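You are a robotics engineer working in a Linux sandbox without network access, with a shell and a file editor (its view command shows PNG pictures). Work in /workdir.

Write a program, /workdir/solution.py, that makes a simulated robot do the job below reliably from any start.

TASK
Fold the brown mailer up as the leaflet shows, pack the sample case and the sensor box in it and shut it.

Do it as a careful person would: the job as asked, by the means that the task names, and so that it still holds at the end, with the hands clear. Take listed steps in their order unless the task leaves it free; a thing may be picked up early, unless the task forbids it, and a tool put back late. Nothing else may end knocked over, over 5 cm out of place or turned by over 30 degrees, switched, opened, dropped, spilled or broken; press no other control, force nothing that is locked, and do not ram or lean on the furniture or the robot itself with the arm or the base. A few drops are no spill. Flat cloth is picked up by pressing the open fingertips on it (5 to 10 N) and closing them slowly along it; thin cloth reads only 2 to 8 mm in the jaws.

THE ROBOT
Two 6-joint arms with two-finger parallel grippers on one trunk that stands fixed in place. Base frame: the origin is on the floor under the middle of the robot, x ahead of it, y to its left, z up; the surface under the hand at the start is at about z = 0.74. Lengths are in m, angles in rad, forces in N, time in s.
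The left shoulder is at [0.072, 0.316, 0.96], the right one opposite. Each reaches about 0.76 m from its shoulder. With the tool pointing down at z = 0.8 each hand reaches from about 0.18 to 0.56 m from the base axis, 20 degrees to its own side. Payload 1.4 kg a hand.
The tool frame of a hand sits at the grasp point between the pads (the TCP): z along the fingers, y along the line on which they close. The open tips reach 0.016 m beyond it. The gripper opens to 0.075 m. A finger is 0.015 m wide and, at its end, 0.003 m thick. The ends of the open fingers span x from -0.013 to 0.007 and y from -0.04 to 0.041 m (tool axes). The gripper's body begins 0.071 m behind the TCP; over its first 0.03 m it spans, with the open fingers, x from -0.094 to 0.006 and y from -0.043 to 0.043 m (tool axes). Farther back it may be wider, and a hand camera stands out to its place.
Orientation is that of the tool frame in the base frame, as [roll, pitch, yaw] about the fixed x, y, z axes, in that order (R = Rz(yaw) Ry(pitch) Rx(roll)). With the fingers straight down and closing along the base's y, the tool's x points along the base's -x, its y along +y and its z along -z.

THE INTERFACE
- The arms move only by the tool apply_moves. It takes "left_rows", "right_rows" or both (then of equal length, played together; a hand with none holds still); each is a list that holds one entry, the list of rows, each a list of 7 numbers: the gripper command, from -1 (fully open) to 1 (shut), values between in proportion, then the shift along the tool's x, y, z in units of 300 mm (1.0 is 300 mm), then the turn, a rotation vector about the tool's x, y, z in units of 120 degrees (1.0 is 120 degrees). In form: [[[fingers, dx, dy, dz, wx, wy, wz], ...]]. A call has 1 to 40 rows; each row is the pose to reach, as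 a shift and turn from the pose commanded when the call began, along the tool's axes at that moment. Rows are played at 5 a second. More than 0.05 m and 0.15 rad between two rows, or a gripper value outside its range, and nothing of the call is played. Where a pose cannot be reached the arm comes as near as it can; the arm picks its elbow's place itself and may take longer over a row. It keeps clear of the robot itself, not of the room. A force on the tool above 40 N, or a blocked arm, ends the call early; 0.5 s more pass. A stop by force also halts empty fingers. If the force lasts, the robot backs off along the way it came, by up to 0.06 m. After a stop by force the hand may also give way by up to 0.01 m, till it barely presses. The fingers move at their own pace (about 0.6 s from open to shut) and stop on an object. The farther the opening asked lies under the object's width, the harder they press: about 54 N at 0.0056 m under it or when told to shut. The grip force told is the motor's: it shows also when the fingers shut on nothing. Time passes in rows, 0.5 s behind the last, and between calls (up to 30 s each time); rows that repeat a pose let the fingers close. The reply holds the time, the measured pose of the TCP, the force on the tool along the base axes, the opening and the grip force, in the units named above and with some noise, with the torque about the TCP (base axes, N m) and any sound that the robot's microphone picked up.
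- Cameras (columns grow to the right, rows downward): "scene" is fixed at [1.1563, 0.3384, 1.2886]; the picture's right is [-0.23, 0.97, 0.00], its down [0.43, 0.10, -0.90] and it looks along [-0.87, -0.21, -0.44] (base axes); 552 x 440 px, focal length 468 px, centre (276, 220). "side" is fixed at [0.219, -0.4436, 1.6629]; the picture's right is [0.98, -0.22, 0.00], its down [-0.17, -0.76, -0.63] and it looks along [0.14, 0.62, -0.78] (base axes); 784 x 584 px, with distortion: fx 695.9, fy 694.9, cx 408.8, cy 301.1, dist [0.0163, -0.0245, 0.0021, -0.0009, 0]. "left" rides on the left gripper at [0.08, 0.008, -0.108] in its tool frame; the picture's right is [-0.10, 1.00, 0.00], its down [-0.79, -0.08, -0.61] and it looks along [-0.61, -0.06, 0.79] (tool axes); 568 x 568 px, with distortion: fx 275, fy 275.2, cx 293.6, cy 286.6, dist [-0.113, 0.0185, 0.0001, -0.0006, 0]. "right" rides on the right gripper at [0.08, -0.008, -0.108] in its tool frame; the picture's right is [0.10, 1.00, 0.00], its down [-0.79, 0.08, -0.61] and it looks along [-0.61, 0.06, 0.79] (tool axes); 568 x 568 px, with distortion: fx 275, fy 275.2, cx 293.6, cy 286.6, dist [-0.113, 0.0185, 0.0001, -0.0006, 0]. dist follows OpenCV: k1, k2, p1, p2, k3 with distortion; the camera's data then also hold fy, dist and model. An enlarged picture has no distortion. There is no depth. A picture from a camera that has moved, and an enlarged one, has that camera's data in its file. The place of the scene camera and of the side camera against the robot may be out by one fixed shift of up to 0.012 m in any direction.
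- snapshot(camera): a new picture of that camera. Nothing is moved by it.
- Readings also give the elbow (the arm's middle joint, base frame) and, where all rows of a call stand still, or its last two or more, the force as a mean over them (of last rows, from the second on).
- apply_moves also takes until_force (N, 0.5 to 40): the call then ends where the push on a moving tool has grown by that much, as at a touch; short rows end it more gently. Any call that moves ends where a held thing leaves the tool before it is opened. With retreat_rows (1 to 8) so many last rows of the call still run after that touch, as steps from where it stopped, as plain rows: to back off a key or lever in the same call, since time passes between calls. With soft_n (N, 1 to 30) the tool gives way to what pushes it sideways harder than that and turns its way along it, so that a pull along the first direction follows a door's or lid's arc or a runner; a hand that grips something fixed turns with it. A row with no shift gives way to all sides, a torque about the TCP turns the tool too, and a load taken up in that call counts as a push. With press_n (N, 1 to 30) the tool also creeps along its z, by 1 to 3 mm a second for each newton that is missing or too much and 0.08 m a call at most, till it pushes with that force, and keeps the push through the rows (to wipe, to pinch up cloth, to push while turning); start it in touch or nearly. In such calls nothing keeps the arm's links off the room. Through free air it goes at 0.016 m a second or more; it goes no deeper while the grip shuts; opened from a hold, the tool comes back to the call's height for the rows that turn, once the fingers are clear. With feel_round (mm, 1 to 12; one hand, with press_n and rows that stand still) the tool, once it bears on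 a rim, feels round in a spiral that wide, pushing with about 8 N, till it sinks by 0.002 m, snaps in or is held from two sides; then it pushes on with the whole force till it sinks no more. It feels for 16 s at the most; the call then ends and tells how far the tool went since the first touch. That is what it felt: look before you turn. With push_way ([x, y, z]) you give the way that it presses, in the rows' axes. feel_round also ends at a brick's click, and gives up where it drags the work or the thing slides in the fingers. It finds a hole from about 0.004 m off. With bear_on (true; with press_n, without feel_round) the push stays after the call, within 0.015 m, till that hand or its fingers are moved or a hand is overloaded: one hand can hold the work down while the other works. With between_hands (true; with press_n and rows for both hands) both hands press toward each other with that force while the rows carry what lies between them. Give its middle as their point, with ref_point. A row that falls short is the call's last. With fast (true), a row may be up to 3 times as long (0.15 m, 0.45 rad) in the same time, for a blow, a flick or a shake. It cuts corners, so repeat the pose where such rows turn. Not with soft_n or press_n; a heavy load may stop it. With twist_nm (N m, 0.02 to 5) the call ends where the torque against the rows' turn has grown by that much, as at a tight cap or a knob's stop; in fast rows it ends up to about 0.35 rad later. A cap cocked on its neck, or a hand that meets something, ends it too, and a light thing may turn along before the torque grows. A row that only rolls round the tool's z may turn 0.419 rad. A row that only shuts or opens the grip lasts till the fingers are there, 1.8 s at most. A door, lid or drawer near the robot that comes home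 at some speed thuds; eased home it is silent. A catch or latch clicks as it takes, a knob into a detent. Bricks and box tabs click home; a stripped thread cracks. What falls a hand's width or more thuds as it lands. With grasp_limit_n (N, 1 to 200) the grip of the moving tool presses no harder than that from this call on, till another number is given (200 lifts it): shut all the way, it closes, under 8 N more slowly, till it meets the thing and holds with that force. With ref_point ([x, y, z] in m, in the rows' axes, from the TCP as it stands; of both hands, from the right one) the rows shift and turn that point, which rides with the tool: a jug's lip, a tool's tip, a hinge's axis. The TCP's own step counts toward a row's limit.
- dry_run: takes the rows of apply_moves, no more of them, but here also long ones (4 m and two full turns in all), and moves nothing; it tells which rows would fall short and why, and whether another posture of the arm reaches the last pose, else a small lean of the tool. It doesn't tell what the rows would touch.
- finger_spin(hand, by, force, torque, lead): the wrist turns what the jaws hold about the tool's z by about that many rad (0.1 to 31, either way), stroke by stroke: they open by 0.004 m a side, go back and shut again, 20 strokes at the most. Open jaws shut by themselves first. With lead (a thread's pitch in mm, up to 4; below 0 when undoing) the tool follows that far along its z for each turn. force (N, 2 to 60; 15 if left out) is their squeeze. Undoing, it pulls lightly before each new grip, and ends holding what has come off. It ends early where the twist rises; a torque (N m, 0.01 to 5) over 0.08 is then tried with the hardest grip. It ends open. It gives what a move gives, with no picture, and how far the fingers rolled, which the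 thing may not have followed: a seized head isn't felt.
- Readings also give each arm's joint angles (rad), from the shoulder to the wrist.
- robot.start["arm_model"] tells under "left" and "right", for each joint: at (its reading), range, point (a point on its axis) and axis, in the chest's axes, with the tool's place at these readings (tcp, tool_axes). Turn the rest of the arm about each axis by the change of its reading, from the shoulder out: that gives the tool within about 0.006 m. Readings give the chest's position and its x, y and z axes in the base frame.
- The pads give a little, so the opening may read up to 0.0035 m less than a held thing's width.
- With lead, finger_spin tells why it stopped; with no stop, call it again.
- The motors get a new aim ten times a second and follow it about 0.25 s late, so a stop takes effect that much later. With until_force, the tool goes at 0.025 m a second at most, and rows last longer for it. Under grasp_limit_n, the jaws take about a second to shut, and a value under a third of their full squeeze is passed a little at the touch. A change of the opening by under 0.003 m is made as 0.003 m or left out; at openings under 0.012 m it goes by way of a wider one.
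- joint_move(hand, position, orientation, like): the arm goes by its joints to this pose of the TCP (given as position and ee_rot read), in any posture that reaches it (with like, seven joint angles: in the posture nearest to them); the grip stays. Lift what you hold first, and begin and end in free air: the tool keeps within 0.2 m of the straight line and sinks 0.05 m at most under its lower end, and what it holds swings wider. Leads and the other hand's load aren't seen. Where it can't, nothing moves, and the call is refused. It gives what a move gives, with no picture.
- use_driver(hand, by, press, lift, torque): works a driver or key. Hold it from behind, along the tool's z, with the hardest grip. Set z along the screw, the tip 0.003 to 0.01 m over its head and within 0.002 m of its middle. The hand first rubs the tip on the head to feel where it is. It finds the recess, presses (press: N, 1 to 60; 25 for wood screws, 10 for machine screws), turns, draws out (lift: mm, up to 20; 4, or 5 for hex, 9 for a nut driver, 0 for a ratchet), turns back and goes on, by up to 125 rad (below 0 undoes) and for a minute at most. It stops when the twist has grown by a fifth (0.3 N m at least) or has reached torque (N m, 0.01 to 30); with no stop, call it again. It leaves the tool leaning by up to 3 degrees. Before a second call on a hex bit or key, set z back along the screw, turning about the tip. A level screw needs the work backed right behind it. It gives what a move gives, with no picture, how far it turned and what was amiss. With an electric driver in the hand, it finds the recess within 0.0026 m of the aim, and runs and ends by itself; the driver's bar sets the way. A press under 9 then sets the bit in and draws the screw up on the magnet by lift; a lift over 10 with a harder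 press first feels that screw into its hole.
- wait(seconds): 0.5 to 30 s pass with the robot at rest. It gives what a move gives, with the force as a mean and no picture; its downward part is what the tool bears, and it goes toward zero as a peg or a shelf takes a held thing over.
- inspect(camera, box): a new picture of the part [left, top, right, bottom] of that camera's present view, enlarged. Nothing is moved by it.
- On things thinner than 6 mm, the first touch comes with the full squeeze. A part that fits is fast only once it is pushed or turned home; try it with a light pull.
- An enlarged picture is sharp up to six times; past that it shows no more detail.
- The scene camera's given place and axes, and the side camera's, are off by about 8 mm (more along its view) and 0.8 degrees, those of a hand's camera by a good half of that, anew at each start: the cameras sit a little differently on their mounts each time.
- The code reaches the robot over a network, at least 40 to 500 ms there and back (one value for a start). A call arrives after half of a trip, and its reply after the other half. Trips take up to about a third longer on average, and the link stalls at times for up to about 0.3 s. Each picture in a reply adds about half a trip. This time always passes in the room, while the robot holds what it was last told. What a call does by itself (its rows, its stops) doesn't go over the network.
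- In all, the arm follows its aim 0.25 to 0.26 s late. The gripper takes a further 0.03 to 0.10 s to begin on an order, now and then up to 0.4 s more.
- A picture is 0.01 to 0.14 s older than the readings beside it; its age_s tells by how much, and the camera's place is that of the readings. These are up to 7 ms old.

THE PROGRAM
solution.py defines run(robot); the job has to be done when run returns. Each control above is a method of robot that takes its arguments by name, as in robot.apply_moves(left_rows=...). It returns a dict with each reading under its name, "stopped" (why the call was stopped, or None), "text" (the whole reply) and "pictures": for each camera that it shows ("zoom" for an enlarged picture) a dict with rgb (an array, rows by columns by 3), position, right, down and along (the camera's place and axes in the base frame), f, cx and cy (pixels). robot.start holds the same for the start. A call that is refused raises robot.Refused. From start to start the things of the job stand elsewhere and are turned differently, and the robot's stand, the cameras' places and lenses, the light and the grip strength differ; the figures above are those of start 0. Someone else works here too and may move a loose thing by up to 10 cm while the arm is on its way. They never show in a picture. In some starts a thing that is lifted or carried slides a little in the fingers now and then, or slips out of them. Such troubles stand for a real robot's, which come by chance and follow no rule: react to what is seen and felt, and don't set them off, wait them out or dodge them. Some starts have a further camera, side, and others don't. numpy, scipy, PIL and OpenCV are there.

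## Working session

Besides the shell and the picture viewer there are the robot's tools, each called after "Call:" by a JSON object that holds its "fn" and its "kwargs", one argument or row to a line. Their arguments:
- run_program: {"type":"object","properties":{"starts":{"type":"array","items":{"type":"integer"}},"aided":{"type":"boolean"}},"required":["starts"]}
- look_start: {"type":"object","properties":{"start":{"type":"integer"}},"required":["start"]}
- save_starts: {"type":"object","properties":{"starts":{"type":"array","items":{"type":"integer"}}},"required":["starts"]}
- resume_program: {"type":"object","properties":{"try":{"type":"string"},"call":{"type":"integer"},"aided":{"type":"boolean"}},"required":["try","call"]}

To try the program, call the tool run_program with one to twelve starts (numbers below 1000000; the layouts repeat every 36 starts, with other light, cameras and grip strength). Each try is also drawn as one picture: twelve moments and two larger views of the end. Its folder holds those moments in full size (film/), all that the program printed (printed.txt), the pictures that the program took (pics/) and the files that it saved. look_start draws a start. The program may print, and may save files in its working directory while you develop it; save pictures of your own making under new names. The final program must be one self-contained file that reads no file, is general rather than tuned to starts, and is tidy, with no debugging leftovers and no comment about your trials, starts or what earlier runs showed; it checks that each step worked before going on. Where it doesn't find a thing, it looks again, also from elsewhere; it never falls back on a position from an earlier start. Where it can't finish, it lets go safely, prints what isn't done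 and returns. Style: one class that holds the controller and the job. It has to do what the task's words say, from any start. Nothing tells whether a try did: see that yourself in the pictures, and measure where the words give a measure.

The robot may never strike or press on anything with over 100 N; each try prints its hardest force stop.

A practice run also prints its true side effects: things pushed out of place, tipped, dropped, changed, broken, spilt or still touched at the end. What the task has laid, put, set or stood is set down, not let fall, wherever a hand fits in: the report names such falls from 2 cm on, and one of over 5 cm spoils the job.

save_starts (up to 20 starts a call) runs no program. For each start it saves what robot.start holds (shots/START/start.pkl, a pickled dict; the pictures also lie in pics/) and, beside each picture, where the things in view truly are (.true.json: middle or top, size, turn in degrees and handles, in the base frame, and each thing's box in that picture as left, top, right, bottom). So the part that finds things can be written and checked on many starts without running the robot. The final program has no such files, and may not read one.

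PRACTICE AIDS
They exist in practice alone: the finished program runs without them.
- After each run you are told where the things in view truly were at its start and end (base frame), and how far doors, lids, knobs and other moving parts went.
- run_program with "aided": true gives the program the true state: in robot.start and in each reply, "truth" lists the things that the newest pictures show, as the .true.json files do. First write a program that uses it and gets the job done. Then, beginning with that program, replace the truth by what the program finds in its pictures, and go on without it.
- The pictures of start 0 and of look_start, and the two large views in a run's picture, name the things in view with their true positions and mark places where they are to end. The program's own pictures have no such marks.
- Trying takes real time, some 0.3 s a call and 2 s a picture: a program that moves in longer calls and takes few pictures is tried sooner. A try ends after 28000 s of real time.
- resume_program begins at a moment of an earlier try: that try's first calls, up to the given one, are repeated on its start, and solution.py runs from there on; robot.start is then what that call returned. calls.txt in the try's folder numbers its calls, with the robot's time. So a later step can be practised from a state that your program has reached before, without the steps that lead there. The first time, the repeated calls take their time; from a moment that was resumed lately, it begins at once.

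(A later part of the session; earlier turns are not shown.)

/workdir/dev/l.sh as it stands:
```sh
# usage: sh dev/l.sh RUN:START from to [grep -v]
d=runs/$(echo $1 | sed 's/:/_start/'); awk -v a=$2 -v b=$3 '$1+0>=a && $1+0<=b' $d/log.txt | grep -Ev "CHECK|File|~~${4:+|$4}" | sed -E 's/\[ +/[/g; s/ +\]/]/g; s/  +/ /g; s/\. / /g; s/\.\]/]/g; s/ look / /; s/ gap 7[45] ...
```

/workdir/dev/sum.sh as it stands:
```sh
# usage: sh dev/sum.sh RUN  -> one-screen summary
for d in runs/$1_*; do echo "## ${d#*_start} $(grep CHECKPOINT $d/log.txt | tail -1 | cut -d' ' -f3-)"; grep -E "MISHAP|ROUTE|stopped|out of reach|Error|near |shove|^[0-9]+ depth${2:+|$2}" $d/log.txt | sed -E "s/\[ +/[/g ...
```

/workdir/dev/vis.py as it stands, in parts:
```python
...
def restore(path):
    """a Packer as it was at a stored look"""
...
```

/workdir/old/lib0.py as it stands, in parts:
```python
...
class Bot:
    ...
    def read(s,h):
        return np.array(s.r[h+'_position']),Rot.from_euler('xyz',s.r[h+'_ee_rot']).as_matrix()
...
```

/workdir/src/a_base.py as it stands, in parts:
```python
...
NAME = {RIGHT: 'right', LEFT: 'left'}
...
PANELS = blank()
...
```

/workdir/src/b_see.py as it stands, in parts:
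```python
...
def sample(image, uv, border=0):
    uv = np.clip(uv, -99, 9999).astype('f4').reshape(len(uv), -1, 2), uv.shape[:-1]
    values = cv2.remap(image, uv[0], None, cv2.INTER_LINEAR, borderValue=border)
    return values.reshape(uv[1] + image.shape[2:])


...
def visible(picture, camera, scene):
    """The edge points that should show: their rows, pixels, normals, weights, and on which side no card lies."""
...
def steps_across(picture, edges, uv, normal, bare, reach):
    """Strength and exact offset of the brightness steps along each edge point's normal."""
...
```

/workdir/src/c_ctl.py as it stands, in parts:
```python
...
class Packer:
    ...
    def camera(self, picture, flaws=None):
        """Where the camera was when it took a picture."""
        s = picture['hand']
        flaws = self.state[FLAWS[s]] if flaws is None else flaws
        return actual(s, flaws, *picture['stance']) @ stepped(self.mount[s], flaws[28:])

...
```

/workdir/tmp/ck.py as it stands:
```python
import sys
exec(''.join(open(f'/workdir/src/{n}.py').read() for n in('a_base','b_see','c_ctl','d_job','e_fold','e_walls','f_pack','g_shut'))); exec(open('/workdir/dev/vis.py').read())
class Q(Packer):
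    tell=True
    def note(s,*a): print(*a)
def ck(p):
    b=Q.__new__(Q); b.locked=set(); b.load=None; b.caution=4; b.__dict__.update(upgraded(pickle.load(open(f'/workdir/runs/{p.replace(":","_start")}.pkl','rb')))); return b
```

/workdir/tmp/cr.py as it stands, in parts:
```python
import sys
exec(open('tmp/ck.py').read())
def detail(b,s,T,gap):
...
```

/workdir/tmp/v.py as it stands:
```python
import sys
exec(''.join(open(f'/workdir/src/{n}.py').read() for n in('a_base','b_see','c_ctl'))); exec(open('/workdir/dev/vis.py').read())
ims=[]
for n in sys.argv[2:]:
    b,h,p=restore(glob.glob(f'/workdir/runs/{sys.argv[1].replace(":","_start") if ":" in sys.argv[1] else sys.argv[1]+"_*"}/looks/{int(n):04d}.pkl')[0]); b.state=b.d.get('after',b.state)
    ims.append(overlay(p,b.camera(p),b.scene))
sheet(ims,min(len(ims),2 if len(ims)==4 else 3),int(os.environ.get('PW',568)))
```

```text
truly, at the end (base frame, m): brown mailer middle [0.4, -0.008, 0.741], turned -89.0 degrees; sample case middle [0.373, -0.01, 0.752], turned 92.0 degrees; brown mailer inside top [0.404, -0.008, 0.743], turned -89.0 degrees; sensor box middle [0.438, -0.008, 0.753], turned 92.0 degrees; brown mailer right wall top middle [0.401, -0.114, 0.806], turned to 93.1 degrees (shut 90.0, open 0.0); brown mailer left wall top middle [0.398, 0.097, 0.806], turned to 93.1 degrees (shut 90.0, open 0.0); brown mailer right outer wall middle [0.401, -0.117, 0.774], turned to 89.6 degrees (shut 90.0, open 0.0); brown mailer right front ear middle [0.364, -0.114, 0.773], turned to 89.6 degrees (shut 90.0, open 0.0); brown mailer right lid wing middle [0.401, -0.106, 0.78], turned to 89.1 degrees (shut 90.0, open 0.0); brown mailer right inner wall middle [0.401, -0.11, 0.774], turned to 86.3 degrees (shut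 90.0, open 0.0); brown mailer right back ear middle [0.437, -0.113, 0.772], turned to 89.6 degrees (shut 90.0, open 0.0); brown mailer left outer wall middle [0.398, 0.1, 0.774], turned to 89.6 degrees (shut 90.0, open 0.0); brown mailer left front ear middle [0.361, 0.096, 0.773], turned to 89.6 degrees (shut 90.0, open 0.0); brown mailer left lid wing middle [0.398, 0.089, 0.78], turned to 89.1 degrees (shut 90.0, open 0.0); brown mailer left inner wall middle [0.398, 0.093, 0.774], turned to 86.2 degrees (shut 90.0, open 0.0); brown mailer left back ear middle [0.434, 0.097, 0.772], turned to 89.6 degrees (shut 90.0, open 0.0)
truly, parts that move: brown mailer right lid wing turns from 90 (shut) to 0 (open) degrees: 0 at the start, 0 to 94.4 on the way, 89.1 at the end; brown mailer right back ear turns from 90 (shut) to 0 (open) degrees: 0 at the start, 0 to 127 on the way, 89.6 at the end; brown mailer right inner wall turns from 90 (shut) to 0 (open) degrees: 0 at the start, 0 to 109 on the way, 86.3 at the end; brown mailer right wall top turns from 90 (shut) to 0 (open) degrees: 0 at the start, 0 to 98.6 on the way, 93.1 at the end; brown mailer tuck flap turns from 90 (shut) to 0 (open) degrees: -0 at the start, -0.9 to 128.3 on the way, 88.7 at the end; brown mailer right outer wall turns from 90 (shut) to 0 (open) degrees: 0 at the start, 0 to 101.1 on the way, 89.6 at the end; brown mailer lid turns from 90 (shut) to 0 (open) degrees: -0 at the start, -1.4 to 90.9 on the way, 90.9 at the end; brown mailer left inner wall turns from 90 (shut) to 0 (open) degrees: 0 at the start, 0 to 109 on the way, 86.2 at the end
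Trying again to crease the blank: a hand met something: stopped in row 6 (right hand): the arm was blocked (hand on something outside); the commanded pose is now the measured one.
The mailer is folded, packed and shut.

start 97: the program ran to its end; ended at 939 s after 421 calls; force stops 0; side effects: none; picture: runs/122_start97/film.png
truly, at the start (base frame, m): brown mailer middle [0.393, 0.061, 0.741], turned -12.0 degrees; sample case middle [0.237, 0.508, 0.749], turned 81.0 degrees; brown mailer inside top [0.394, 0.065, 0.743], turned -12.0 degrees; sensor box middle [0.397, -0.151, 0.75], turned 120.0 degrees; brown mailer left lid wing middle [0.315, 0.28, 0.741], turned to 0.0 degrees (shut 90.0, open 0.0); brown mailer left back ear middle [0.281, 0.184, 0.741], turned to 0.0 degrees (shut 90.0, open 0.0); brown mailer lid middle [0.433, 0.254, 0.741], turned to 0.0 degrees (shut 90.0, open 0.0); brown mailer back wall middle [0.413, 0.158, 0.741], turned to -0.0 degrees (shut 90.0, open 0.0); brown mailer left outer wall middle [0.255, 0.09, 0.741], turned to -0.0 degrees (shut 90.0, open 0.0); brown mailer tuck flap middle [0.452, 0.346, 0.741], turned to -0.0 degrees (shut 90.0, open 0.0); brown mailer left wall top middle [0.22, 0.097, 0.741], turned to 0.0 degrees (shut 90.0, open 0.0); brown mailer left inner wall middle [0.186, 0.104, 0.741], turned to -0.0 degrees (shut 90.0, open 0.0); brown mailer right lid wing middle [0.552, 0.23, 0.741], turned to 0.0 degrees (shut 90.0, open 0.0); brown mailer left front ear middle [0.241, -0.007, 0.741], turned to -0.0 degrees (shut 90.0, open 0.0); brown mailer right back ear middle [0.545, 0.13, 0.741], turned to 0.0 degrees (shut 90.0, open 0.0); brown mailer front wall middle [0.373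, -0.035, 0.741], turned to 0.0 degrees (shut 90.0, open 0.0)
truly, at the end (base frame, m): brown mailer middle [0.401, 0.001, 0.741], turned -87.0 degrees; sample case middle [0.386, -0.013, 0.752], turned -86.0 degrees; brown mailer inside top [0.405, 0.001, 0.743], turned -87.0 degrees; sensor box middle [0.44, -0.004, 0.753], turned -87.0 degrees; brown mailer left wall top middle [0.395, 0.106, 0.806], turned to 93.3 degrees (shut 90.0, open 0.0); brown mailer right wall top middle [0.407, -0.104, 0.806], turned to 93.1 degrees (shut 90.0, open 0.0); brown mailer left outer wall middle [0.395, 0.109, 0.774], turned to 89.6 degrees (shut 90.0, open 0.0); brown mailer right outer wall middle [0.407, -0.108, 0.774], turned to 89.6 degrees (shut 90.0, open 0.0); brown mailer right front ear middle [0.37, -0.106, 0.773], turned to 89.6 degrees (shut 90.0, open 0.0); brown mailer left lid wing middle [0.396, 0.098, 0.78], turned to 89.1 degrees (shut 90.0, open 0.0); brown mailer left front ear middle [0.359, 0.104, 0.773], turned to 89.6 degrees (shut 90.0, open 0.0); brown mailer right lid wing middle [0.406, -0.097, 0.78], turned to 89.1 degrees (shut 90.0, open 0.0); brown mailer left inner wall middle [0.396, 0.102, 0.774], turned to 86.1 degrees (shut 90.0, open 0.0); brown mailer right inner wall middle [0.406, -0.101, 0.774], turned to 86.2 degrees (shut 90.0, open 0.0); brown mailer left back ear middle [0.431, 0.107, 0.772], turned to 89.6 degrees (shut 90.0, open 0.0); brown mailer right back ear middle [0.442, -0.102, 0.772], turned to 89.6 degrees (shut 90.0, open 0.0)
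truly, parts that move: brown mailer left lid wing turns from 90 (shut) to 0 (open) degrees: 0 at the start, -0.4 to 94.2 on the way, 89.1 at the end; brown mailer left back ear turns from 90 (shut) to 0 (open) degrees: 0 at the start, 0 to 132.9 on the way, 89.6 at the end; brown mailer lid turns from 90 (shut) to 0 (open) degrees: 0 at the start, -1.1 to 90.9 on the way, 90.9 at the end; brown mailer back wall turns from 90 (shut) to 0 (open) degrees: -0 at the start, -0.3 to 92 on the way, 91.2 at the end; brown mailer left outer wall turns from 90 (shut) to 0 (open) degrees: -0 at the start, -0 to 100 on the way, 89.6 at the end; brown mailer tuck flap turns from 90 (shut) to 0 (open) degrees: -0 at the start, -0.9 to 130.9 on the way, 88.8 at the end; brown mailer left wall top turns from 90 (shut) to 0 (open) degrees: 0 at the start, 0 to 98.3 on the way, 93.3 at the end; brown mailer left inner wall turns from 90 (shut) to 0 (open) degrees: -0 at the start, -0 to 105.1 on the way, 86.1 at the end
The mailer is folded, packed and shut.
```

```bash
cd /workdir && W=130 sh dev/sum.sh 122 | grep -Ev "depth|shove|near" | cut -c1-150; n=$(grep -m1 MISHAP runs/122_start56/log.txt | cut -d' ' -f1); W=175 sh dev/l.sh 122:56 $((n-24)) $((n+1)) TIGHT
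```

```text
## 111 work t 952.2 real 1235 cpu 106
347 MISHAP the sample case does not come to lie in its place [pack, stow]
## 56 work t 885.9 real 1240 cpu 273
213 MISHAP the mailer is not where it was [fold_tray, f, stand_walls, crank, face, sight]
243 MISHAP the mailer is not where it was [fold_tray, f, stand_walls, raise_front, sight]
285 MISHAP the mailer is not where it was [fold_tray, f, stand_walls, raise_front, sight]
342 MISHAP the back wall is out of reach [fold_tray, f, stand_walls, crank]
## 57 work t 1060.0 real 1332 cpu 73
407 MISHAP the mailer is not where it was [shut, f, tuck, sight]
## 62 work t 794.4 real 1044 cpu 57
## 64 work t 1078.3 real 1378 cpu 103
291 > stopped in row 6 (right hand): the force on the tool passed its limit at 40 N (the readings are from after the stop); the co
291 MISHAP a hand met something: stopped in row 6 (right hand): the force on the tool passed its limit at 40 N (the readings are f
## 65 work t 1106.4 real 1501 cpu 263
222 MISHAP the mailer is not where it was [fold_tray, f, stand_walls, sight]
328 MISHAP the right side wall has been pressed flat [fold_tray, f, latch, roll_side]
422 MISHAP the mailer is not where it was [fold_tray, f, stand_walls, sight]
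519 MISHAP the mailer is not where it was [fold_tray, f, stand_walls, sight]
## 67 work t 945.7 real 1189 cpu 45
## 69 work t 863.9 real 1100 cpu 56
## 71 work t 897.1 real 1149 cpu 67
## 73 work t 857.2 real 1133 cpu 65
## 80 work t 1095.2 real 1374 cpu 125
65 > stopped in row 6 (right hand): the arm was blocked (hand on something outside); the commanded pose is now the measured one
65 MISHAP a hand met something: stopped in row 6 (right hand): the arm was blocked (hand on something outside); the commanded pose
404 > right hand out of reach, approached as far as the arm can: row 40 (row 40: joint 4 at its end (1 is at the shoulder); short 
## 97 work t 937.1 real 1232 cpu 77
190 pinch r err [2.4 7 5] gap 2.5 box[405 8 -86] front:63 rfe:68 ro:42 rr:4 ri:12 lo:42 li:11
192 up r err [0.1 7.7 6.9] gap 2.5 front:89 rfe:85 ro:42 rr:4 ri:12 lfe:85 lo:41 li:11
197 hauled r err [-0.1 14.2 8.3] gap 2.5 box[381 -3 -89] front:88 rfe:85 ro:42 rr:4 ri:12 lfe:85 lo:41 li:11
202 hauled r err [-1.2 5.8 8] gap 2.5 box[374 -4 -90] front:91 rfe:88 ro:42 rr:4 ri:12 lfe:88 lo:41 li:11
204 l 0.78 d[-6.3 -4.4 -0.2] box[369.8 -6.2 -89.5] e[-4.2 -2.2 0.5] front=94(1.0) rfe=84!88(-) rbe=70!66(0.7) ro=48!42(-) lfe=84!88(-) lo=46!41(0.8) li=7!11(-)
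209 press l err [1.1 -2.2 4.3] gap 67.8 rfe:88 rbe:66 ro:42 rr:4 ri:12 lfe:97 lo:35
213 r 0.49 d[2 -2 -0] box[371.8 -4.3 -89.6] e[-2.2 -0.3 0.4] rfe=89(0.6) rbe=64(0.2) ro=43(0.4) ri=8!12(1.0) lfe=84!97(-) lo=47!35(0.7)
213 MISHAP the mailer is not where it was ['f', 'fold_tray', 'f', 'stand_walls', 'crank', 'face', 'sight']
```

```bash
cd /workdir && for d in runs/122_*; do echo -n "${d#*start}: "; grep " look " $d/log.txt | awk '$4>0.001{print $4}' | sort -n | awk '{a[NR]=$1} END{print a[1],a[2],a[3],a[4],a[5],"med",a[int(NR/2)],NR}'; done; PW=560 python3 tmp/v.py 122:56 213 243; cp tmp/a.png tmp/a1.png; PW=560 python3 tmp/v.py 122:65 222 422
```

```text
111: 0.04 0.67 0.69 0.71 0.74 med 0.88 65
56: 0.49 0.50 0.50 0.51 0.53 med 0.79 54
57: 0.14 0.27 0.60 0.63 0.64 med 0.86 68
62: 0.56 0.67 0.68 0.69 0.69 med 0.86 56
64: 0.02 0.67 0.67 0.70 0.70 med 0.87 65
65: 0.33 0.34 0.39 0.56 0.60 med 0.82 80
67: 0.61 0.64 0.66 0.66 0.67 med 0.88 59
69: 0.62 0.65 0.67 0.71 0.73 med 0.88 62
71: 0.60 0.61 0.64 0.64 0.68 med 0.85 62
73: 0.64 0.66 0.67 0.69 0.69 med 0.84 58
80: 0.57 0.62 0.64 0.64 0.65 med 0.86 71
97: 0.20 0.65 0.70 0.71 0.72 med 0.88 61
```

View /workdir/tmp/a1.png

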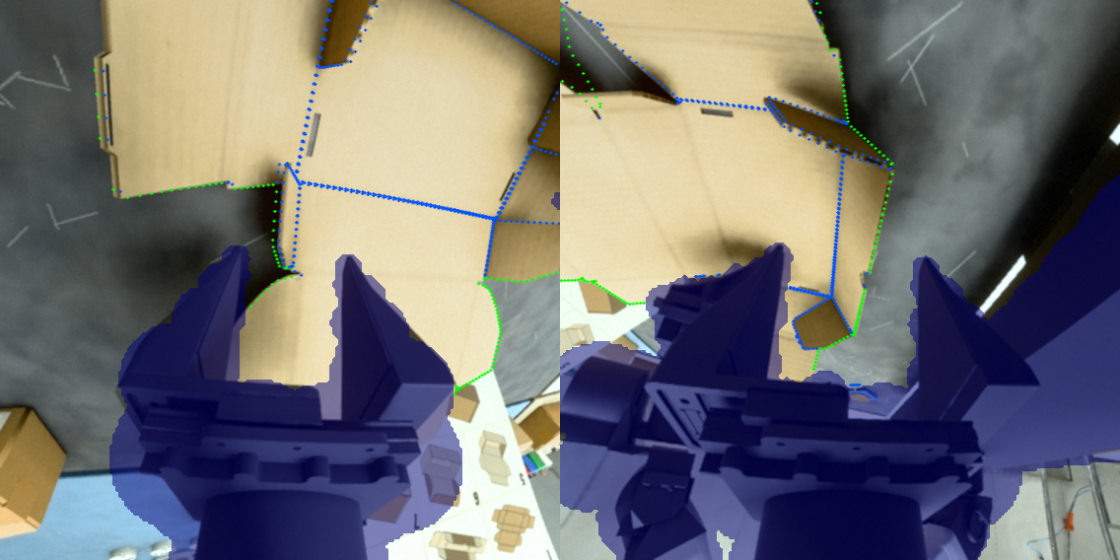

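View /workdir/tmp/a.png

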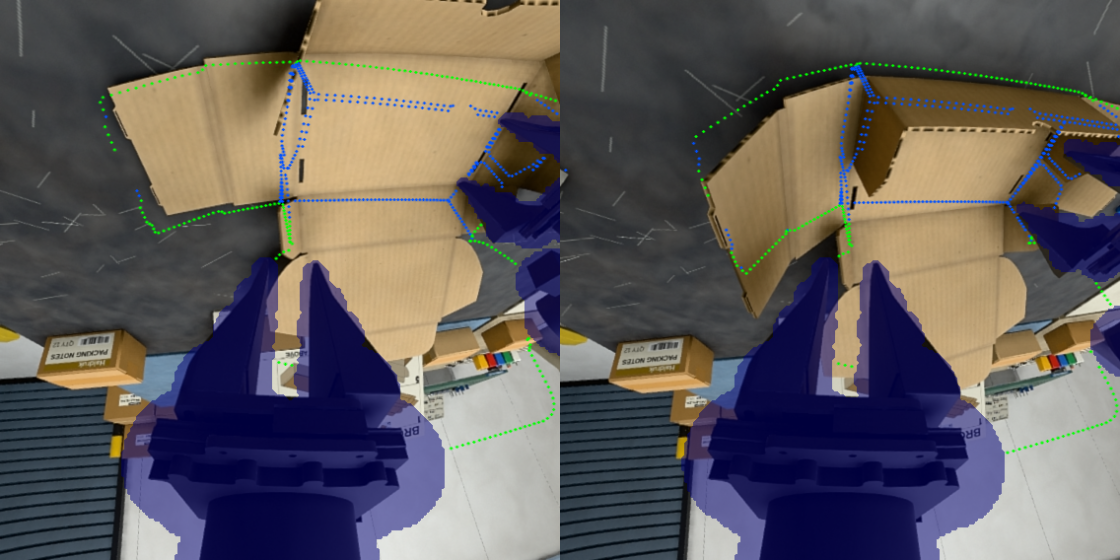

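```bash
cd /workdir && W=200 sh dev/l.sh 122:65 186 222 TIGHT; grep -n "^def " src/b_see.py | tr '\n' ' '; sed -n '/^def fit/,/^def hunt\|^def marks\|^def apex/p' src/b_see.py | head -90
```

```text
186 swept r err [1.2 -14.2 -5.4] box[405 11 -89] front:30 lo:47 li:12
188 swept r err [2.2 -5.6 -0.6] box[409 11 -87] front:55 lo:47 li:12
190 pinch r err [2.8 6.7 6.9] gap 2.4 box[412 10 -86] front:62 ro:41 lo:40 li:12
192 up r err [1 10.3 10] gap 2.4 front:89 rfe:85 ro:41 lfe:85 lo:40 li:12
197 hauled r err [-3.2 18.9 15.6] gap 2.8 box[390 -1 -90] front:84 rfe:71 ro:26 lfe:72 lo:27 li:12
202 hauled r err [-0.1 14 13.1] gap 2.4 box[384 -3 -89] front:88 rfe:70 ro:13 lfe:71 lo:14 li:12
204 l 0.82 d[-4.3 -13.1 -0.3] box[379.8 -3.7 -88.4] e[-4.2 -0.7 0.6] front=91(0.9) back=20(-) rfe=84!70(-) ro=49!13(-) lfe=85!71(-) lo=19!13(0.9) li=7!12(-)
210 press l err [2.1 2.2 3.2] gap 67.6 rfe:70 ro:11 lfe:71 lo:11 li:12
214 r 0.82 d[-1.5 -0.5 -0] box[381.1 -4.4 -88.8] e[-2.9 -1.4 1.2] rfe=70(-) ro=12(1.0) lfe=86!71(-) lo=19!11(-) li=7!12(-)
216 pinch r err [-0.9 -1 -2] gap 2.0 rbe:75 lfe:71 lo:11 li:12
217 top r err [5.5 -2.6 -0.1] gap 2.0 box[380 -5 -92] back:92 rbe:90 lfe:70 lo:0
218 both l err [-3.5 1.3 -5.6] gap 68.0 back:92 rbe:90 ro:4 lfe:55 lo:0
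222 r 0.39 d[0 0 0] box[381.1 -4.4 -88.8] e[17.1 -8.4 -4.8] front=89!51(-) back=90!35(-) rfe=84!66(-) rbe=84!66(-) ro=12!3(-) rr=3!-4(-) lfe=84!55(-) lbe=84!17(-) lo=19!13(-) li=7!11(-)
222 MISHAP the mailer is not where it was ['f', 'fold_tray', 'f', 'stand_walls', 'sight']
3:def project(picture, points): 14:def mounted(picture): 19:def pixels(picture, camera, points): 23:def sample(image, uv, border=0): 29:def develop(picture, camera, arms, grey): 47:def cast(poses, eye, points): 60:def edge_points(edges, poses, shift=0): 65:def visible(picture, camera, scene): 89:def steps_across(picture, edges, uv, normal, bare, reach): 108:def align(slope, weight, strength, exact, starts, blurs, spent): 130:def fit(picture, camera, scene, doubt): 165:def colours(picture, camera): 178:def shade(views, colour, points): 191:def table_cell(points): 195:def table_map(views, blank_pose): 207:def marks(thing, scene): 229:def hunt(views, marked, middle, spread, table=None): 250:def apex(picture, uv): def fit(picture, camera, scene, doubt):
    """Fit the scene's edges to a picture.

    The unknowns are a step of the camera and a change of the scene, with covariance `doubt`.
    Gives a score, the change, its covariance, and for each body how much of it showed and how well.
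    """
    root, rng = np.linalg.cholesky(doubt), np.random.default_rng(0)
    z = np.zeros(len(doubt))
    for tries, blurs in ((96, (6, 3, 1.5)), (32, (3, 1.5)), (1, (1.5, 1.1))):
        change = root @ z
        edges, uv, normal, weight, bare = visible(picture, stepped(camera, change[:6]), scene + change[6:])
        if len(edges) < 20:
            return -1e3, 0 * z, doubt, np.zeros(len(BODIES)), np.zeros(len(BODIES))
        points, slope = edge_points(edges, placed(scene + change[6:])), []
        for k, nudge in enumerate(np.diag(np.sqrt(np.diag(doubt)) * 1e-2)):
            moved = edge_points(edges, placed(scene + (change + nudge)[6:])) if k >= 6 else points
            shifted = pixels(picture, stepped(camera, (change + nudge)[:6]), moved)
            slope.append(((shifted - uv) * normal).sum(1) / nudge[k])
        slope = np.transpose(slope) @ root
        reach = int(np.clip(3 * np.percentile(np.linalg.norm(slope, axis=1), 95), 10, 70)) if tries > 1 else 8
        strength, exact = steps_across(picture, edges, uv, normal, bare, reach)
        starts = rng.normal(size=(tries, len(z))) * np.linspace(0, 1.5, tries)[:, None]
        if tries < 96:
            starts *= rng.random(starts.shape) < 0.15
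        step, match, information = align(slope, weight, strength, exact, starts, blurs, z)
        score = (match - 0.25) @ weight - 0.5 * ((z + step) ** 2).sum(1)
        best = score.argmax()
        z = z + step[best]
    body = edges[:, 0].astype(int)
    weight = weight * np.where((bare == 0) & (body < len(PANELS)), 0.3, 1)
    shown = np.bincount(body, weight, len(BODIES))
    quality = np.bincount(body, weight * (match[0] > 0.25), len(BODIES)) / np.maximum(shown, 1e-6)
    return score[0], root @ z, root @ np.linalg.solve(information[0], root.T), shown, quality


def colours(picture, camera):
    """Add maps (0 to 1) of the colours that the items have, bright ones judged against the table."""
    red_green, green_blue = picture['tint'].transpose(2, 0, 1)
    light, card = picture['light'].mean(2), picture['card']
    spots = pixels(picture, camera, grid(range(300, 660, 15), range(-380, 460, 15), [0]))
    bare = sample(light, spots)[(sample(picture['clear'], spots) > 0.99) & (sample(card, spots) < 0.1)]
    bright = np.clip((light / (np.median(bare) if len(bare) > 20 else 120) - 1.3) / 0.15, 0, 1)
    maps = {'white': bright * (1 - card) * (red_green + green_blue > -0.15),
            'blue': (-red_green - green_blue - 0.15) / 0.1, 'red': (red_green - np.maximum(green_blue, 0) - 0.15) / 0.1,
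            'green': (np.minimum(-red_green, 2 * green_blue + 0.03) - 0.03) / 0.05}
    picture.update({name: np.clip(image, 0, 1).astype('f4') for name, image in maps.items()})


def shade(views, colour, points):
    """How much of a colour the views show at the points, and how many views show each."""
    found = seen = 0
    for picture, camera in views:
        uv = pixels(picture, camera, points)
        clear = sample(picture['clear'], uv)
        found, seen = found + clear * sample(picture[colour], uv), seen + clear
    return found, seen


TABLE_CELLS = grid(range(100, 900, 8), range(-720, 720, 8), [0]).reshape(100, 180, 3)


def table_cell(points):
    return (points[..., 1::-1] - TABLE_CELLS[0, 0, 1::-1]) / 8


def table_map(views, blank_pose):
    """For each cell, how far it lies inside the free table top; the blank and small things do not count."""
    (white, seen), (card, _) = (shade(views, colour, TABLE_CELLS) for colour in ('white', 'card'))
    covered = np.zeros(seen.shape, 'u1')
    cv2.fillConvexPoly(covered, cv2.convexHull(np.rint(table_cell(carried(blank_pose, OUTLINE))).astype('i4')), 1)
    card = card * (1 - cv2.dilate(covered, np.ones((9, 9), 'u1')))
    beyond = cv2.morphologyEx((white + card > 0.4 * seen - 0.01).astype('u1'), cv2.MORPH_CLOSE, np.ones((3, 3), 'u1'))
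    _, labels, stats, _ = cv2.connectedComponentsWithStats(beyond)
    beyond &= stats[labels, cv2.CC_STAT_AREA] > 220
    return 8 * cv2.distanceTransform(1 - beyond, cv2.DIST_L2, 5)


def marks(thing, scene):
```

```bash
cd /workdir && for d in runs/12[012]_*; do echo -n "${d#*start}:"; grep -E " (up|hauled) r " $d/log.txt | grep -E "front:" | head -2 | sed -E 's/^[0-9]+ (up|hauled) r err \[ *[-0-9.]+ +([-0-9.]+) +([-0-9.]+) *\].*front:([0-9]+) (rfe:[0-9]+)?.*/ \2,\3 f\4 \5/' | tr '\n' ' '; echo; done | paste - - | cut -c1-150; W=150 sh dev/l.sh 122:65 280 330 "TIGHT| look " | sed -E 's/ (rr|ri|lr|li):[-0-9]+//g'
```

```text
104: 9.7,7.2 f89 rfe:86  11.6,8.2 f89 rfe:85 	38: 8.2,4.4 f89 rfe:86  11.7,5.5 f89 rfe:85 
40: 8.3,6.6 f89 rfe:85  16.8,8.1 f88 rfe:83 	53: 9.9,5.4 f89 rfe:84  13.2,7.3 f89 rfe:85 
59: 10.3,8.4 f89 rfe:85  12.8,8.9 f89 rfe:85 	60: 8.3,6.4 f89 rfe:86  12.1,7.6 f89 rfe:85 
63: 9.9,9.1 f88 rfe:84  14.5,10.9 f88 rfe:84 	70: 10.8,7.5 f88 rfe:85  13.9,10. f88 rfe:85 
41: 9.9,6.1 f89 rfe:85  14.,6.8 f89 rfe:85 	42: 11.5,9.6 f88 rfe:83  13.8,11.1 f88 rfe:83 
43: 10.7,8. f88 rfe:85  15.5,9.4 f88 rfe:84 	46: 10.6,7.3 f89 rfe:85  12.6,7.9 f89 rfe:85 
47: 7.2,6.3 f89 rfe:85  12.,8.2 f88 rfe:85 	48: 12.4,8.9 f88 rfe:84  13.4,10.1 f88 rfe:84 
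50: 8.6,5.5 f90 rfe:86  14.7,6.6 f88 rfe:85 	51: 10.1,8.7 f89 rfe:85  14.,9.6 f89 rfe:85 
52: 9.7,7.9 f89 rfe:86  14.7,9. f88 rfe:84 	54: 9.,6. f89 rfe:86  13.3,7.5 f88 rfe:85 
55: 9.2,7.8 f89 rfe:85  13.,8.1 f89 rfe:85 	72: 9.,6.6 f89 rfe:86  12.5,7.4 f89 rfe:85 
111: 10.1,7.9 f89 rfe:85  15.6,9.7 f89 rfe:85 	56: 7.7,6.9 f89 rfe:85  14.2,8.3 f88 rfe:85 
57: 11.,9.4 f89 rfe:85  13.8,10.9 f88 rfe:85 	62: 9.2,8.9 f89 rfe:85  12.8,10.3 f88 rfe:84 
64: 9.4,6. f89 rfe:86  14.2,7.3 f88 rfe:85 	65: 10.3,10. f89 rfe:85  18.9,15.6 f84 rfe:71 
67: 10.8,8.8 f89 rfe:86  12.2,9.1 f89 rfe:85 	69: 10.6,9.2 f89 rfe:85  12.2,10.5 f89 rfe:85 
71: 7.4,3. f90 rfe:86  12.5,4. f89 rfe:85 	73: 9.8,9.8 f88 rfe:84  12.3,11. f88 rfe:84 
80: 14.4,11.9 f88 rfe:84  9.8,12.3 f89 rfe:85 	97: 11.7,7.3 f89 rfe:85  14.6,8.6 f88 rfe:84 
281 == stand_walls
281 choose 14.99
291 swept r err [-8.1 12.4 10.4] front:62 rfe:67 lbe:53
293 swept r err [-7.1 4.7 2.6] front:76 rfe:67 ro:35 lfe:71 lo:40
295 pinch r err [-4.1 3.6 6.2] gap 2.4 box[369 3 -82] front:64 rfe:67 ro:31 lo:37
297 up r err [-5.9 6.1 9.2] gap 2.4 front:90 rfe:72 ro:7 lfe:86 lo:37
302 hauled r err [-4.6 8.1 9] gap 2.4 box[374 -2 -89] front:89 rfe:70 ro:10 lfe:84 lo:37
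307 hauled r err [-0.4 3.8 10] gap 2.4 box[370 -7 -90] front:92 rfe:69 ro:1 lfe:88 lo:37
314 press l err [2 2.4 2.8] gap 67.2 rfe:69 ro:0 lfe:88 lo:36
320 pinch r err [0.1 -6.3 -2.9] gap 2.0 rbe:75 lfe:88 lo:36
321 top r err [4 -2.4 -1.9] gap 2.0 box[368 -8 -91] back:92 rbe:90 lfe:88 lbe:76 lo:0
322 both l err [0.7 -3.5 -3.9] gap 67.2 back:92 rbe:90 lfe:77 lbe:76 lo:0
326 == latch 1
328 MISHAP the right side wall has been pressed flat ['f', 'fold_tray', 'f', 'latch', 'roll_side']
```

```bash
cd /workdir && sed -n 29,46p src/b_see.py; sed -n 65,106p src/b_see.py; grep -n "def restore" -A8 dev/vis.py
```

```text
def develop(picture, camera, arms, grey):
    """Add to a picture what is read from it: colours, where it shows card, and where no arm hides the view."""
    picture['light'] = cv2.GaussianBlur(picture['rgb'].astype('f4'), (0, 0), 0.7) + 40
    smooth = cv2.GaussianBlur(picture['light'], (0, 0), 1.0)
    picture['tint'] = tint = np.log(smooth[..., [0, 1]] / smooth[..., [1, 2]]) - grey
    glare = (smooth[..., 0] > 285) & (smooth[..., 2] < 270)
    tint[glare, 0] = np.maximum(tint[glare, 0], 0.03)
    picture['card'] = np.clip((tint.sum(2) - 0.1) / 0.08, 0, 1) * (tint.min(2) > 0.02).astype('f4')
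    rows, columns = (size // 3 for size in tint.shape[:2])
    lens = np.array([[picture['f'], 0, picture['cx']], [0, picture['fy'], picture['cy']], [0, 0, 1]])
    uv = (grid(range(rows), range(columns))[:, None, ::-1] + 0.5) * tint.shape[0] / rows - 0.5
    xy = cv2.undistortPoints(uv, lens, np.array(picture['dist'], float))[:, 0]
    sights, radii = (arms[:, :3] - camera[:3, 3]) @ camera[:3, :3], arms[:, 3] * 1.1 + 3.5
    tangents = (sights ** 2).sum(1) - radii ** 2
    hidden = unit(np.c_[xy, np.ones(len(xy))]) @ sights[tangents > 0].T > np.sqrt(tangents[tangents > 0])
    picture['clear'] = cv2.resize(1 - hidden.any(1).reshape(rows, columns).astype('f4'), tint.shape[1::-1])


def visible(picture, camera, scene):
    """The edge points that should show: their rows, pixels, normals, weights, and on which side no card lies."""
    poses, eye = placed(scene), camera[:3, 3]
    points = edge_points(EDGES, poses)
    keep = sample(picture['clear'], pixels(picture, camera, points)) > 0.99
    edges, points = EDGES[keep], points[keep]
    keep = (1 - cast(poses, eye, points)[0]) * np.linalg.norm(points - eye, axis=1) < 1.0
    edges, points = edges[keep], points[keep]
    uv = pixels(picture, camera, points)
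    way, across = edge_points(edges, poses, edges[:, 4:7]) - points, edge_points(edges, poses, edges[:, 7:] * Z) - points
    along = pixels(picture, camera, points + way) - uv
    normal = unit(along + 1e-9) @ [[0, 1], [-1, 0]]
    aside = unit(np.cross(points - eye, way))
    aside *= 4 / ((pixels(picture, camera, points + aside) - uv) * normal).sum(1)[:, None]
    (near, face, body), (far, other, second) = cast(poses, eye, points - aside), cast(poses, eye, points + aside)
    rise = ((near[:, None] * (points - aside - eye) - far[:, None] * (points + aside - eye)) * face).sum(1)
    differ = ((face * other).sum(1) < 0.93) | (abs(rise) > 5) | (np.maximum(near, far) == 99)
    band = abs(((pixels(picture, camera, points + across) - uv) * normal).sum(1))
    keep = differ & (np.minimum(near, far) < 99) & ((((points - eye) * across).sum(1) > 0) | (band > 4))
    bare = ((far == 99) | (second >= len(PANELS))) * 1 - ((near == 99) | (body >= len(PANELS)))
    weight = np.minimum(np.linalg.norm(along, axis=1) / 1.5, 1.5)
    return edges[keep], uv[keep], normal[keep], weight[keep], bare[keep]


def steps_across(picture, edges, uv, normal, bare, reach):
    """Strength and exact offset of the brightness steps along each edge point's normal."""
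    offsets = np.arange(-reach - 5, reach + 6)
    line = uv[:, None] + offsets[:, None] * normal[:, None]
    along = (normal @ [[0, 2], [-2, 0]])[:, None]
    light = sum(sample(picture['light'], line + k * along, (40,) * 3) for k in (-1, 0, 1))
    card, clear = sample(picture['card'], line), sample(picture['clear'], line)
    step = np.linalg.norm((light[:, 2:] - light[:, :-2]) / (light[:, 2:] + light[:, :-2]), axis=2)
    before, here, after = step[:, 3:-5], step[:, 4:-4], step[:, 5:-3]
    strength = np.maximum(here - 0.02, 0) / (here + 0.04) * ((here >= before) & (here > after))
    strength *= np.minimum(clear[:, 2:-8], clear[:, 8:-2]) > 0.99
    low, high, bare = card[:, :-10], card[:, 10:], bare[:, None]
    inside, outside = np.where(bare > 0, low, high), np.where(bare > 0, high, low)
    fits = np.where(bare, np.maximum(inside, card[:, 5:-5]) * (1 - 0.6 * outside), 0.8 * np.maximum(low, high))
    strength *= np.where(edges[:, :1] < len(PANELS), fits, 1)
    exact = offsets[5:-5] + np.clip((before - after) / (2 * (before + after - 2 * here) - 1e-9), -0.5, 0.5)
    return strength.astype('f4'), exact.astype('f4')

32:def restore(path):
33-    """a Packer as it was at a stored look"""
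34-    d=upgraded(pickle.load(open(path,'rb'))); b=Packer.__new__(Packer)
35-    for k in('state','cov','sent','push','grey','motors','gap','heading','mount'): setattr(b,k,d[k])
36-    b.trim={s:np.zeros(3) for s in SIDES}; b.reply=d['reply']; h=d['h']; rgb=cv2.imdecode(d['jpg'],1)
37-    class R:
38-        def snapshot(camera): return {'pictures':{camera:dict(d['pic'],rgb=rgb)}}
39-    b.robot=R; b.d=d; return b,h,b.shoot(h)
```

```bash
cd /workdir && cat > tmp/q.py <<'E'
exec(open('tmp/ck.py').read())
import glob,re
for lg in sorted(glob.glob('runs/12[012]_*/log.txt')):
    for l in open(lg):
        m=re.match(r'(\d+) look (.) (0\.\d+)',l)
        if m and 0.001<float(m[3])<float(sys.argv[1]):
            f=f'{lg[:-8]}/looks/{int(m[1]):04d}.pkl'
            try: b,h,p=restore(f)
            except Exception: continue
            if NAME[h][0]!=m[2]: continue
            b.state=b.d.get('after',b.state)
            edges,uv,normal,weight,bare=visible(p,b.camera(p),b.scene)
            if len(edges)<5: continue
            st,ex=steps_across(p,edges,uv,normal,bare,8)
            ok=(st*(abs(ex)<2)).max(1)>0.25; pan=edges[:,0]<len(PANELS)
            B,I=pan&(bare!=0),pan&(bare==0)
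            card=sample(p['card'],uv+4*normal),sample(p['card'],uv-4*normal)
            sat=np.minimum(sample(p['light'][...,0],uv+3*normal),sample(p['light'][...,0],uv-3*normal))>280
            print(lg[5:-8].replace('_start',':'),m[1],m[3],'bare %.0f %.2f inner %.0f %.2f sat %.2f oncard %.2f'%(weight[B].sum(),weight[B]@ok[B]/max(weight[B].sum(),1),weight[I].sum(),weight[I]@ok[I]/max(weight[I].sum(),1),sat[I].mean() if I.any() else 0,np.minimum(*card)[I].mean() if I.any() else 0))
E
python3 tmp/q.py 0.585
```

```text
120:60 349 0.48 bare 12 0.58 inner 0 0.00 sat 0.00 oncard 0.00
121:41 55 0.27 bare 5 0.78 inner 1 0.00 sat 0.00 oncard 1.00
121:41 234 0.56 bare 88 0.74 inner 330 0.53 sat 0.06 oncard 0.99
121:42 55 0.30 bare 7 1.00 inner 0 0.00 sat 0.00 oncard 0.00
121:42 58 0.10 bare 5 0.38 inner 0 0.00 sat 0.00 oncard 0.00
121:48 44 0.30 bare 10 0.95 inner 3 0.71 sat 0.00 oncard 0.26
121:48 363 0.53 bare 14 0.94 inner 0 0.00 sat 0.00 oncard 0.00
121:50 47 0.38 bare 10 0.86 inner 2 1.00 sat 0.00 oncard 0.00
121:51 44 0.42 bare 10 1.00 inner 1 1.00 sat 0.00 oncard 0.03
121:72 36 0.21 bare 5 1.00 inner 3 1.00 sat 0.00 oncard 0.00
121:72 332 0.07 bare 5 0.33 inner 0 0.00 sat 0.00 oncard 0.00
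121:72 396 0.12 bare 77 0.12 inner 149 0.07 sat 0.00 oncard 0.88
122:111 36 0.04 bare 2 0.38 inner 0 0.00 sat 0.00 oncard 0.00
122:56 182 0.51 bare 120 0.72 inner 236 0.37 sat 0.00 oncard 0.99
122:56 213 0.49 bare 80 0.74 inner 330 0.46 sat 0.00 oncard 0.99
122:56 243 0.50 bare 93 0.61 inner 203 0.66 sat 0.00 oncard 0.96
122:56 285 0.50 bare 113 0.59 inner 227 0.55 sat 0.00 oncard 0.99
122:56 313 0.56 bare 91 0.72 inner 200 0.62 sat 0.00 oncard 0.96
122:57 45 0.27 bare 8 0.65 inner 1 0.00 sat 0.00 oncard 0.00
122:57 407 0.14 bare 85 0.06 inner 167 0.06 sat 0.00 oncard 0.85
122:62 215 0.56 bare 94 0.75 inner 329 0.50 sat 0.00 oncard 0.99
122:64 355 0.02 bare 1 0.00 inner 0 0.00 sat 0.00 oncard 0.00
122:65 222 0.39 bare 148 0.04 inner 203 0.22 sat 0.00 oncard 0.97
122:65 261 0.56 bare 113 0.34 inner 95 0.53 sat 0.00 oncard 0.99
122:65 422 0.34 bare 134 0.13 inner 231 0.17 sat 0.00 oncard 0.94
122:65 519 0.33 bare 133 0.07 inner 231 0.16 sat 0.01 oncard 0.92
122:80 132 0.57 bare 63 0.44 inner 3 0.73 sat 0.00 oncard 0.61
122:97 331 0.20 bare 7 0.90 inner 0 0.00 sat 0.00 oncard 0.00
```

```bash
cd /workdir && python3 - <<'Q'
t=open('tmp/q.py').read()
i=t.index("            sat=")
t=t[:i]+'''            o=[weight[B]@((sample(p['card'],uv-r*bare[:,None]*normal)-sample(p['card'],uv+r*bare[:,None]*normal))>0.3)[B]/max(weight[B].sum(),1) for r in (3,5)]
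            ins=weight[B]@(sample(p['card'],uv-4*bare[:,None]*normal)>0.3)[B]/max(weight[B].sum(),1); out=weight[B]@(sample(p['card'],uv+4*bare[:,None]*normal)<0.3)[B]/max(weight[B].sum(),1)
            if weight[B].sum()>25: print(lg[5:-8].replace('_start',':'),m[1],m[3],'bare %.0f %.2f o3 %.2f o5 %.2f in %.2f out %.2f'%(weight[B].sum(),weight[B]@ok[B]/max(weight[B].sum(),1),*o,ins,out))
'''
open('tmp/q.py','w').write(t)
Q
python3 tmp/q.py 0.605; python3 - <<'Q'
exec(open('/workdir/tmp/ck.py').read())
ims=[]
for n in (213,243):
    b,h,p=restore(f'/workdir/runs/122_start56/looks/{n:04d}.pkl'); ims.append(cv2.resize((p['card']*255).astype('u1'),(400,400)))
cv2.imwrite('/workdir/tmp/a.png',np.hstack(ims))
Q
```

```text
120:40 159 0.59 bare 106 0.64 o3 0.67 o5 0.87 in 1.00 out 0.66
120:59 184 0.60 bare 97 0.82 o3 0.85 o5 0.88 in 1.00 out 0.84
120:70 264 0.60 bare 73 0.89 o3 0.82 o5 0.86 in 1.00 out 0.80
121:41 234 0.56 bare 88 0.74 o3 0.71 o5 0.80 in 1.00 out 0.72
121:41 385 0.60 bare 120 0.52 o3 0.64 o5 0.91 in 0.92 out 0.86
121:48 170 0.59 bare 86 0.87 o3 0.80 o5 0.82 in 1.00 out 0.77
121:51 225 0.59 bare 84 0.82 o3 0.77 o5 0.94 in 1.00 out 0.83
121:51 374 0.60 bare 105 0.61 o3 0.85 o5 0.94 in 0.98 out 0.92
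121:52 231 0.60 bare 77 0.93 o3 0.72 o5 0.83 in 1.00 out 0.67
121:72 172 0.59 bare 102 0.76 o3 0.73 o5 0.78 in 1.00 out 0.75
121:72 396 0.12 bare 77 0.12 o3 0.08 o5 0.13 in 0.56 out 0.54
122:56 160 0.60 bare 100 0.66 o3 0.74 o5 0.85 in 0.97 out 0.79
122:56 182 0.51 bare 120 0.72 o3 0.43 o5 0.52 in 1.00 out 0.39
122:56 213 0.49 bare 80 0.74 o3 0.62 o5 0.65 in 0.98 out 0.62
122:56 243 0.50 bare 93 0.61 o3 0.46 o5 0.55 in 0.91 out 0.49
122:56 285 0.50 bare 113 0.59 o3 0.49 o5 0.62 in 0.99 out 0.49
122:56 313 0.56 bare 91 0.72 o3 0.46 o5 0.55 in 0.97 out 0.47
122:57 400 0.60 bare 133 0.52 o3 0.59 o5 0.82 in 0.94 out 0.78
122:57 407 0.14 bare 85 0.06 o3 0.18 o5 0.24 in 0.42 out 0.77
122:62 215 0.56 bare 94 0.75 o3 0.62 o5 0.73 in 1.00 out 0.70
122:65 222 0.39 bare 148 0.04 o3 0.05 o5 0.07 in 0.60 out 0.45
122:65 261 0.56 bare 113 0.34 o3 0.32 o5 0.54 in 0.74 out 0.63
122:65 422 0.34 bare 134 0.13 o3 0.06 o5 0.17 in 0.40 out 0.69
122:65 454 0.60 bare 90 0.84 o3 0.79 o5 0.88 in 1.00 out 0.84
122:65 480 0.60 bare 114 0.83 o3 0.60 o5 0.80 in 1.00 out 0.64
122:65 519 0.33 bare 133 0.07 o3 0.07 o5 0.14 in 0.37 out 0.73
122:71 211 0.60 bare 107 0.90 o3 0.66 o5 0.76 in 1.00 out 0.64
122:80 132 0.57 bare 63 0.44 o3 0.39 o5 0.60 in 0.65 out 0.81
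```

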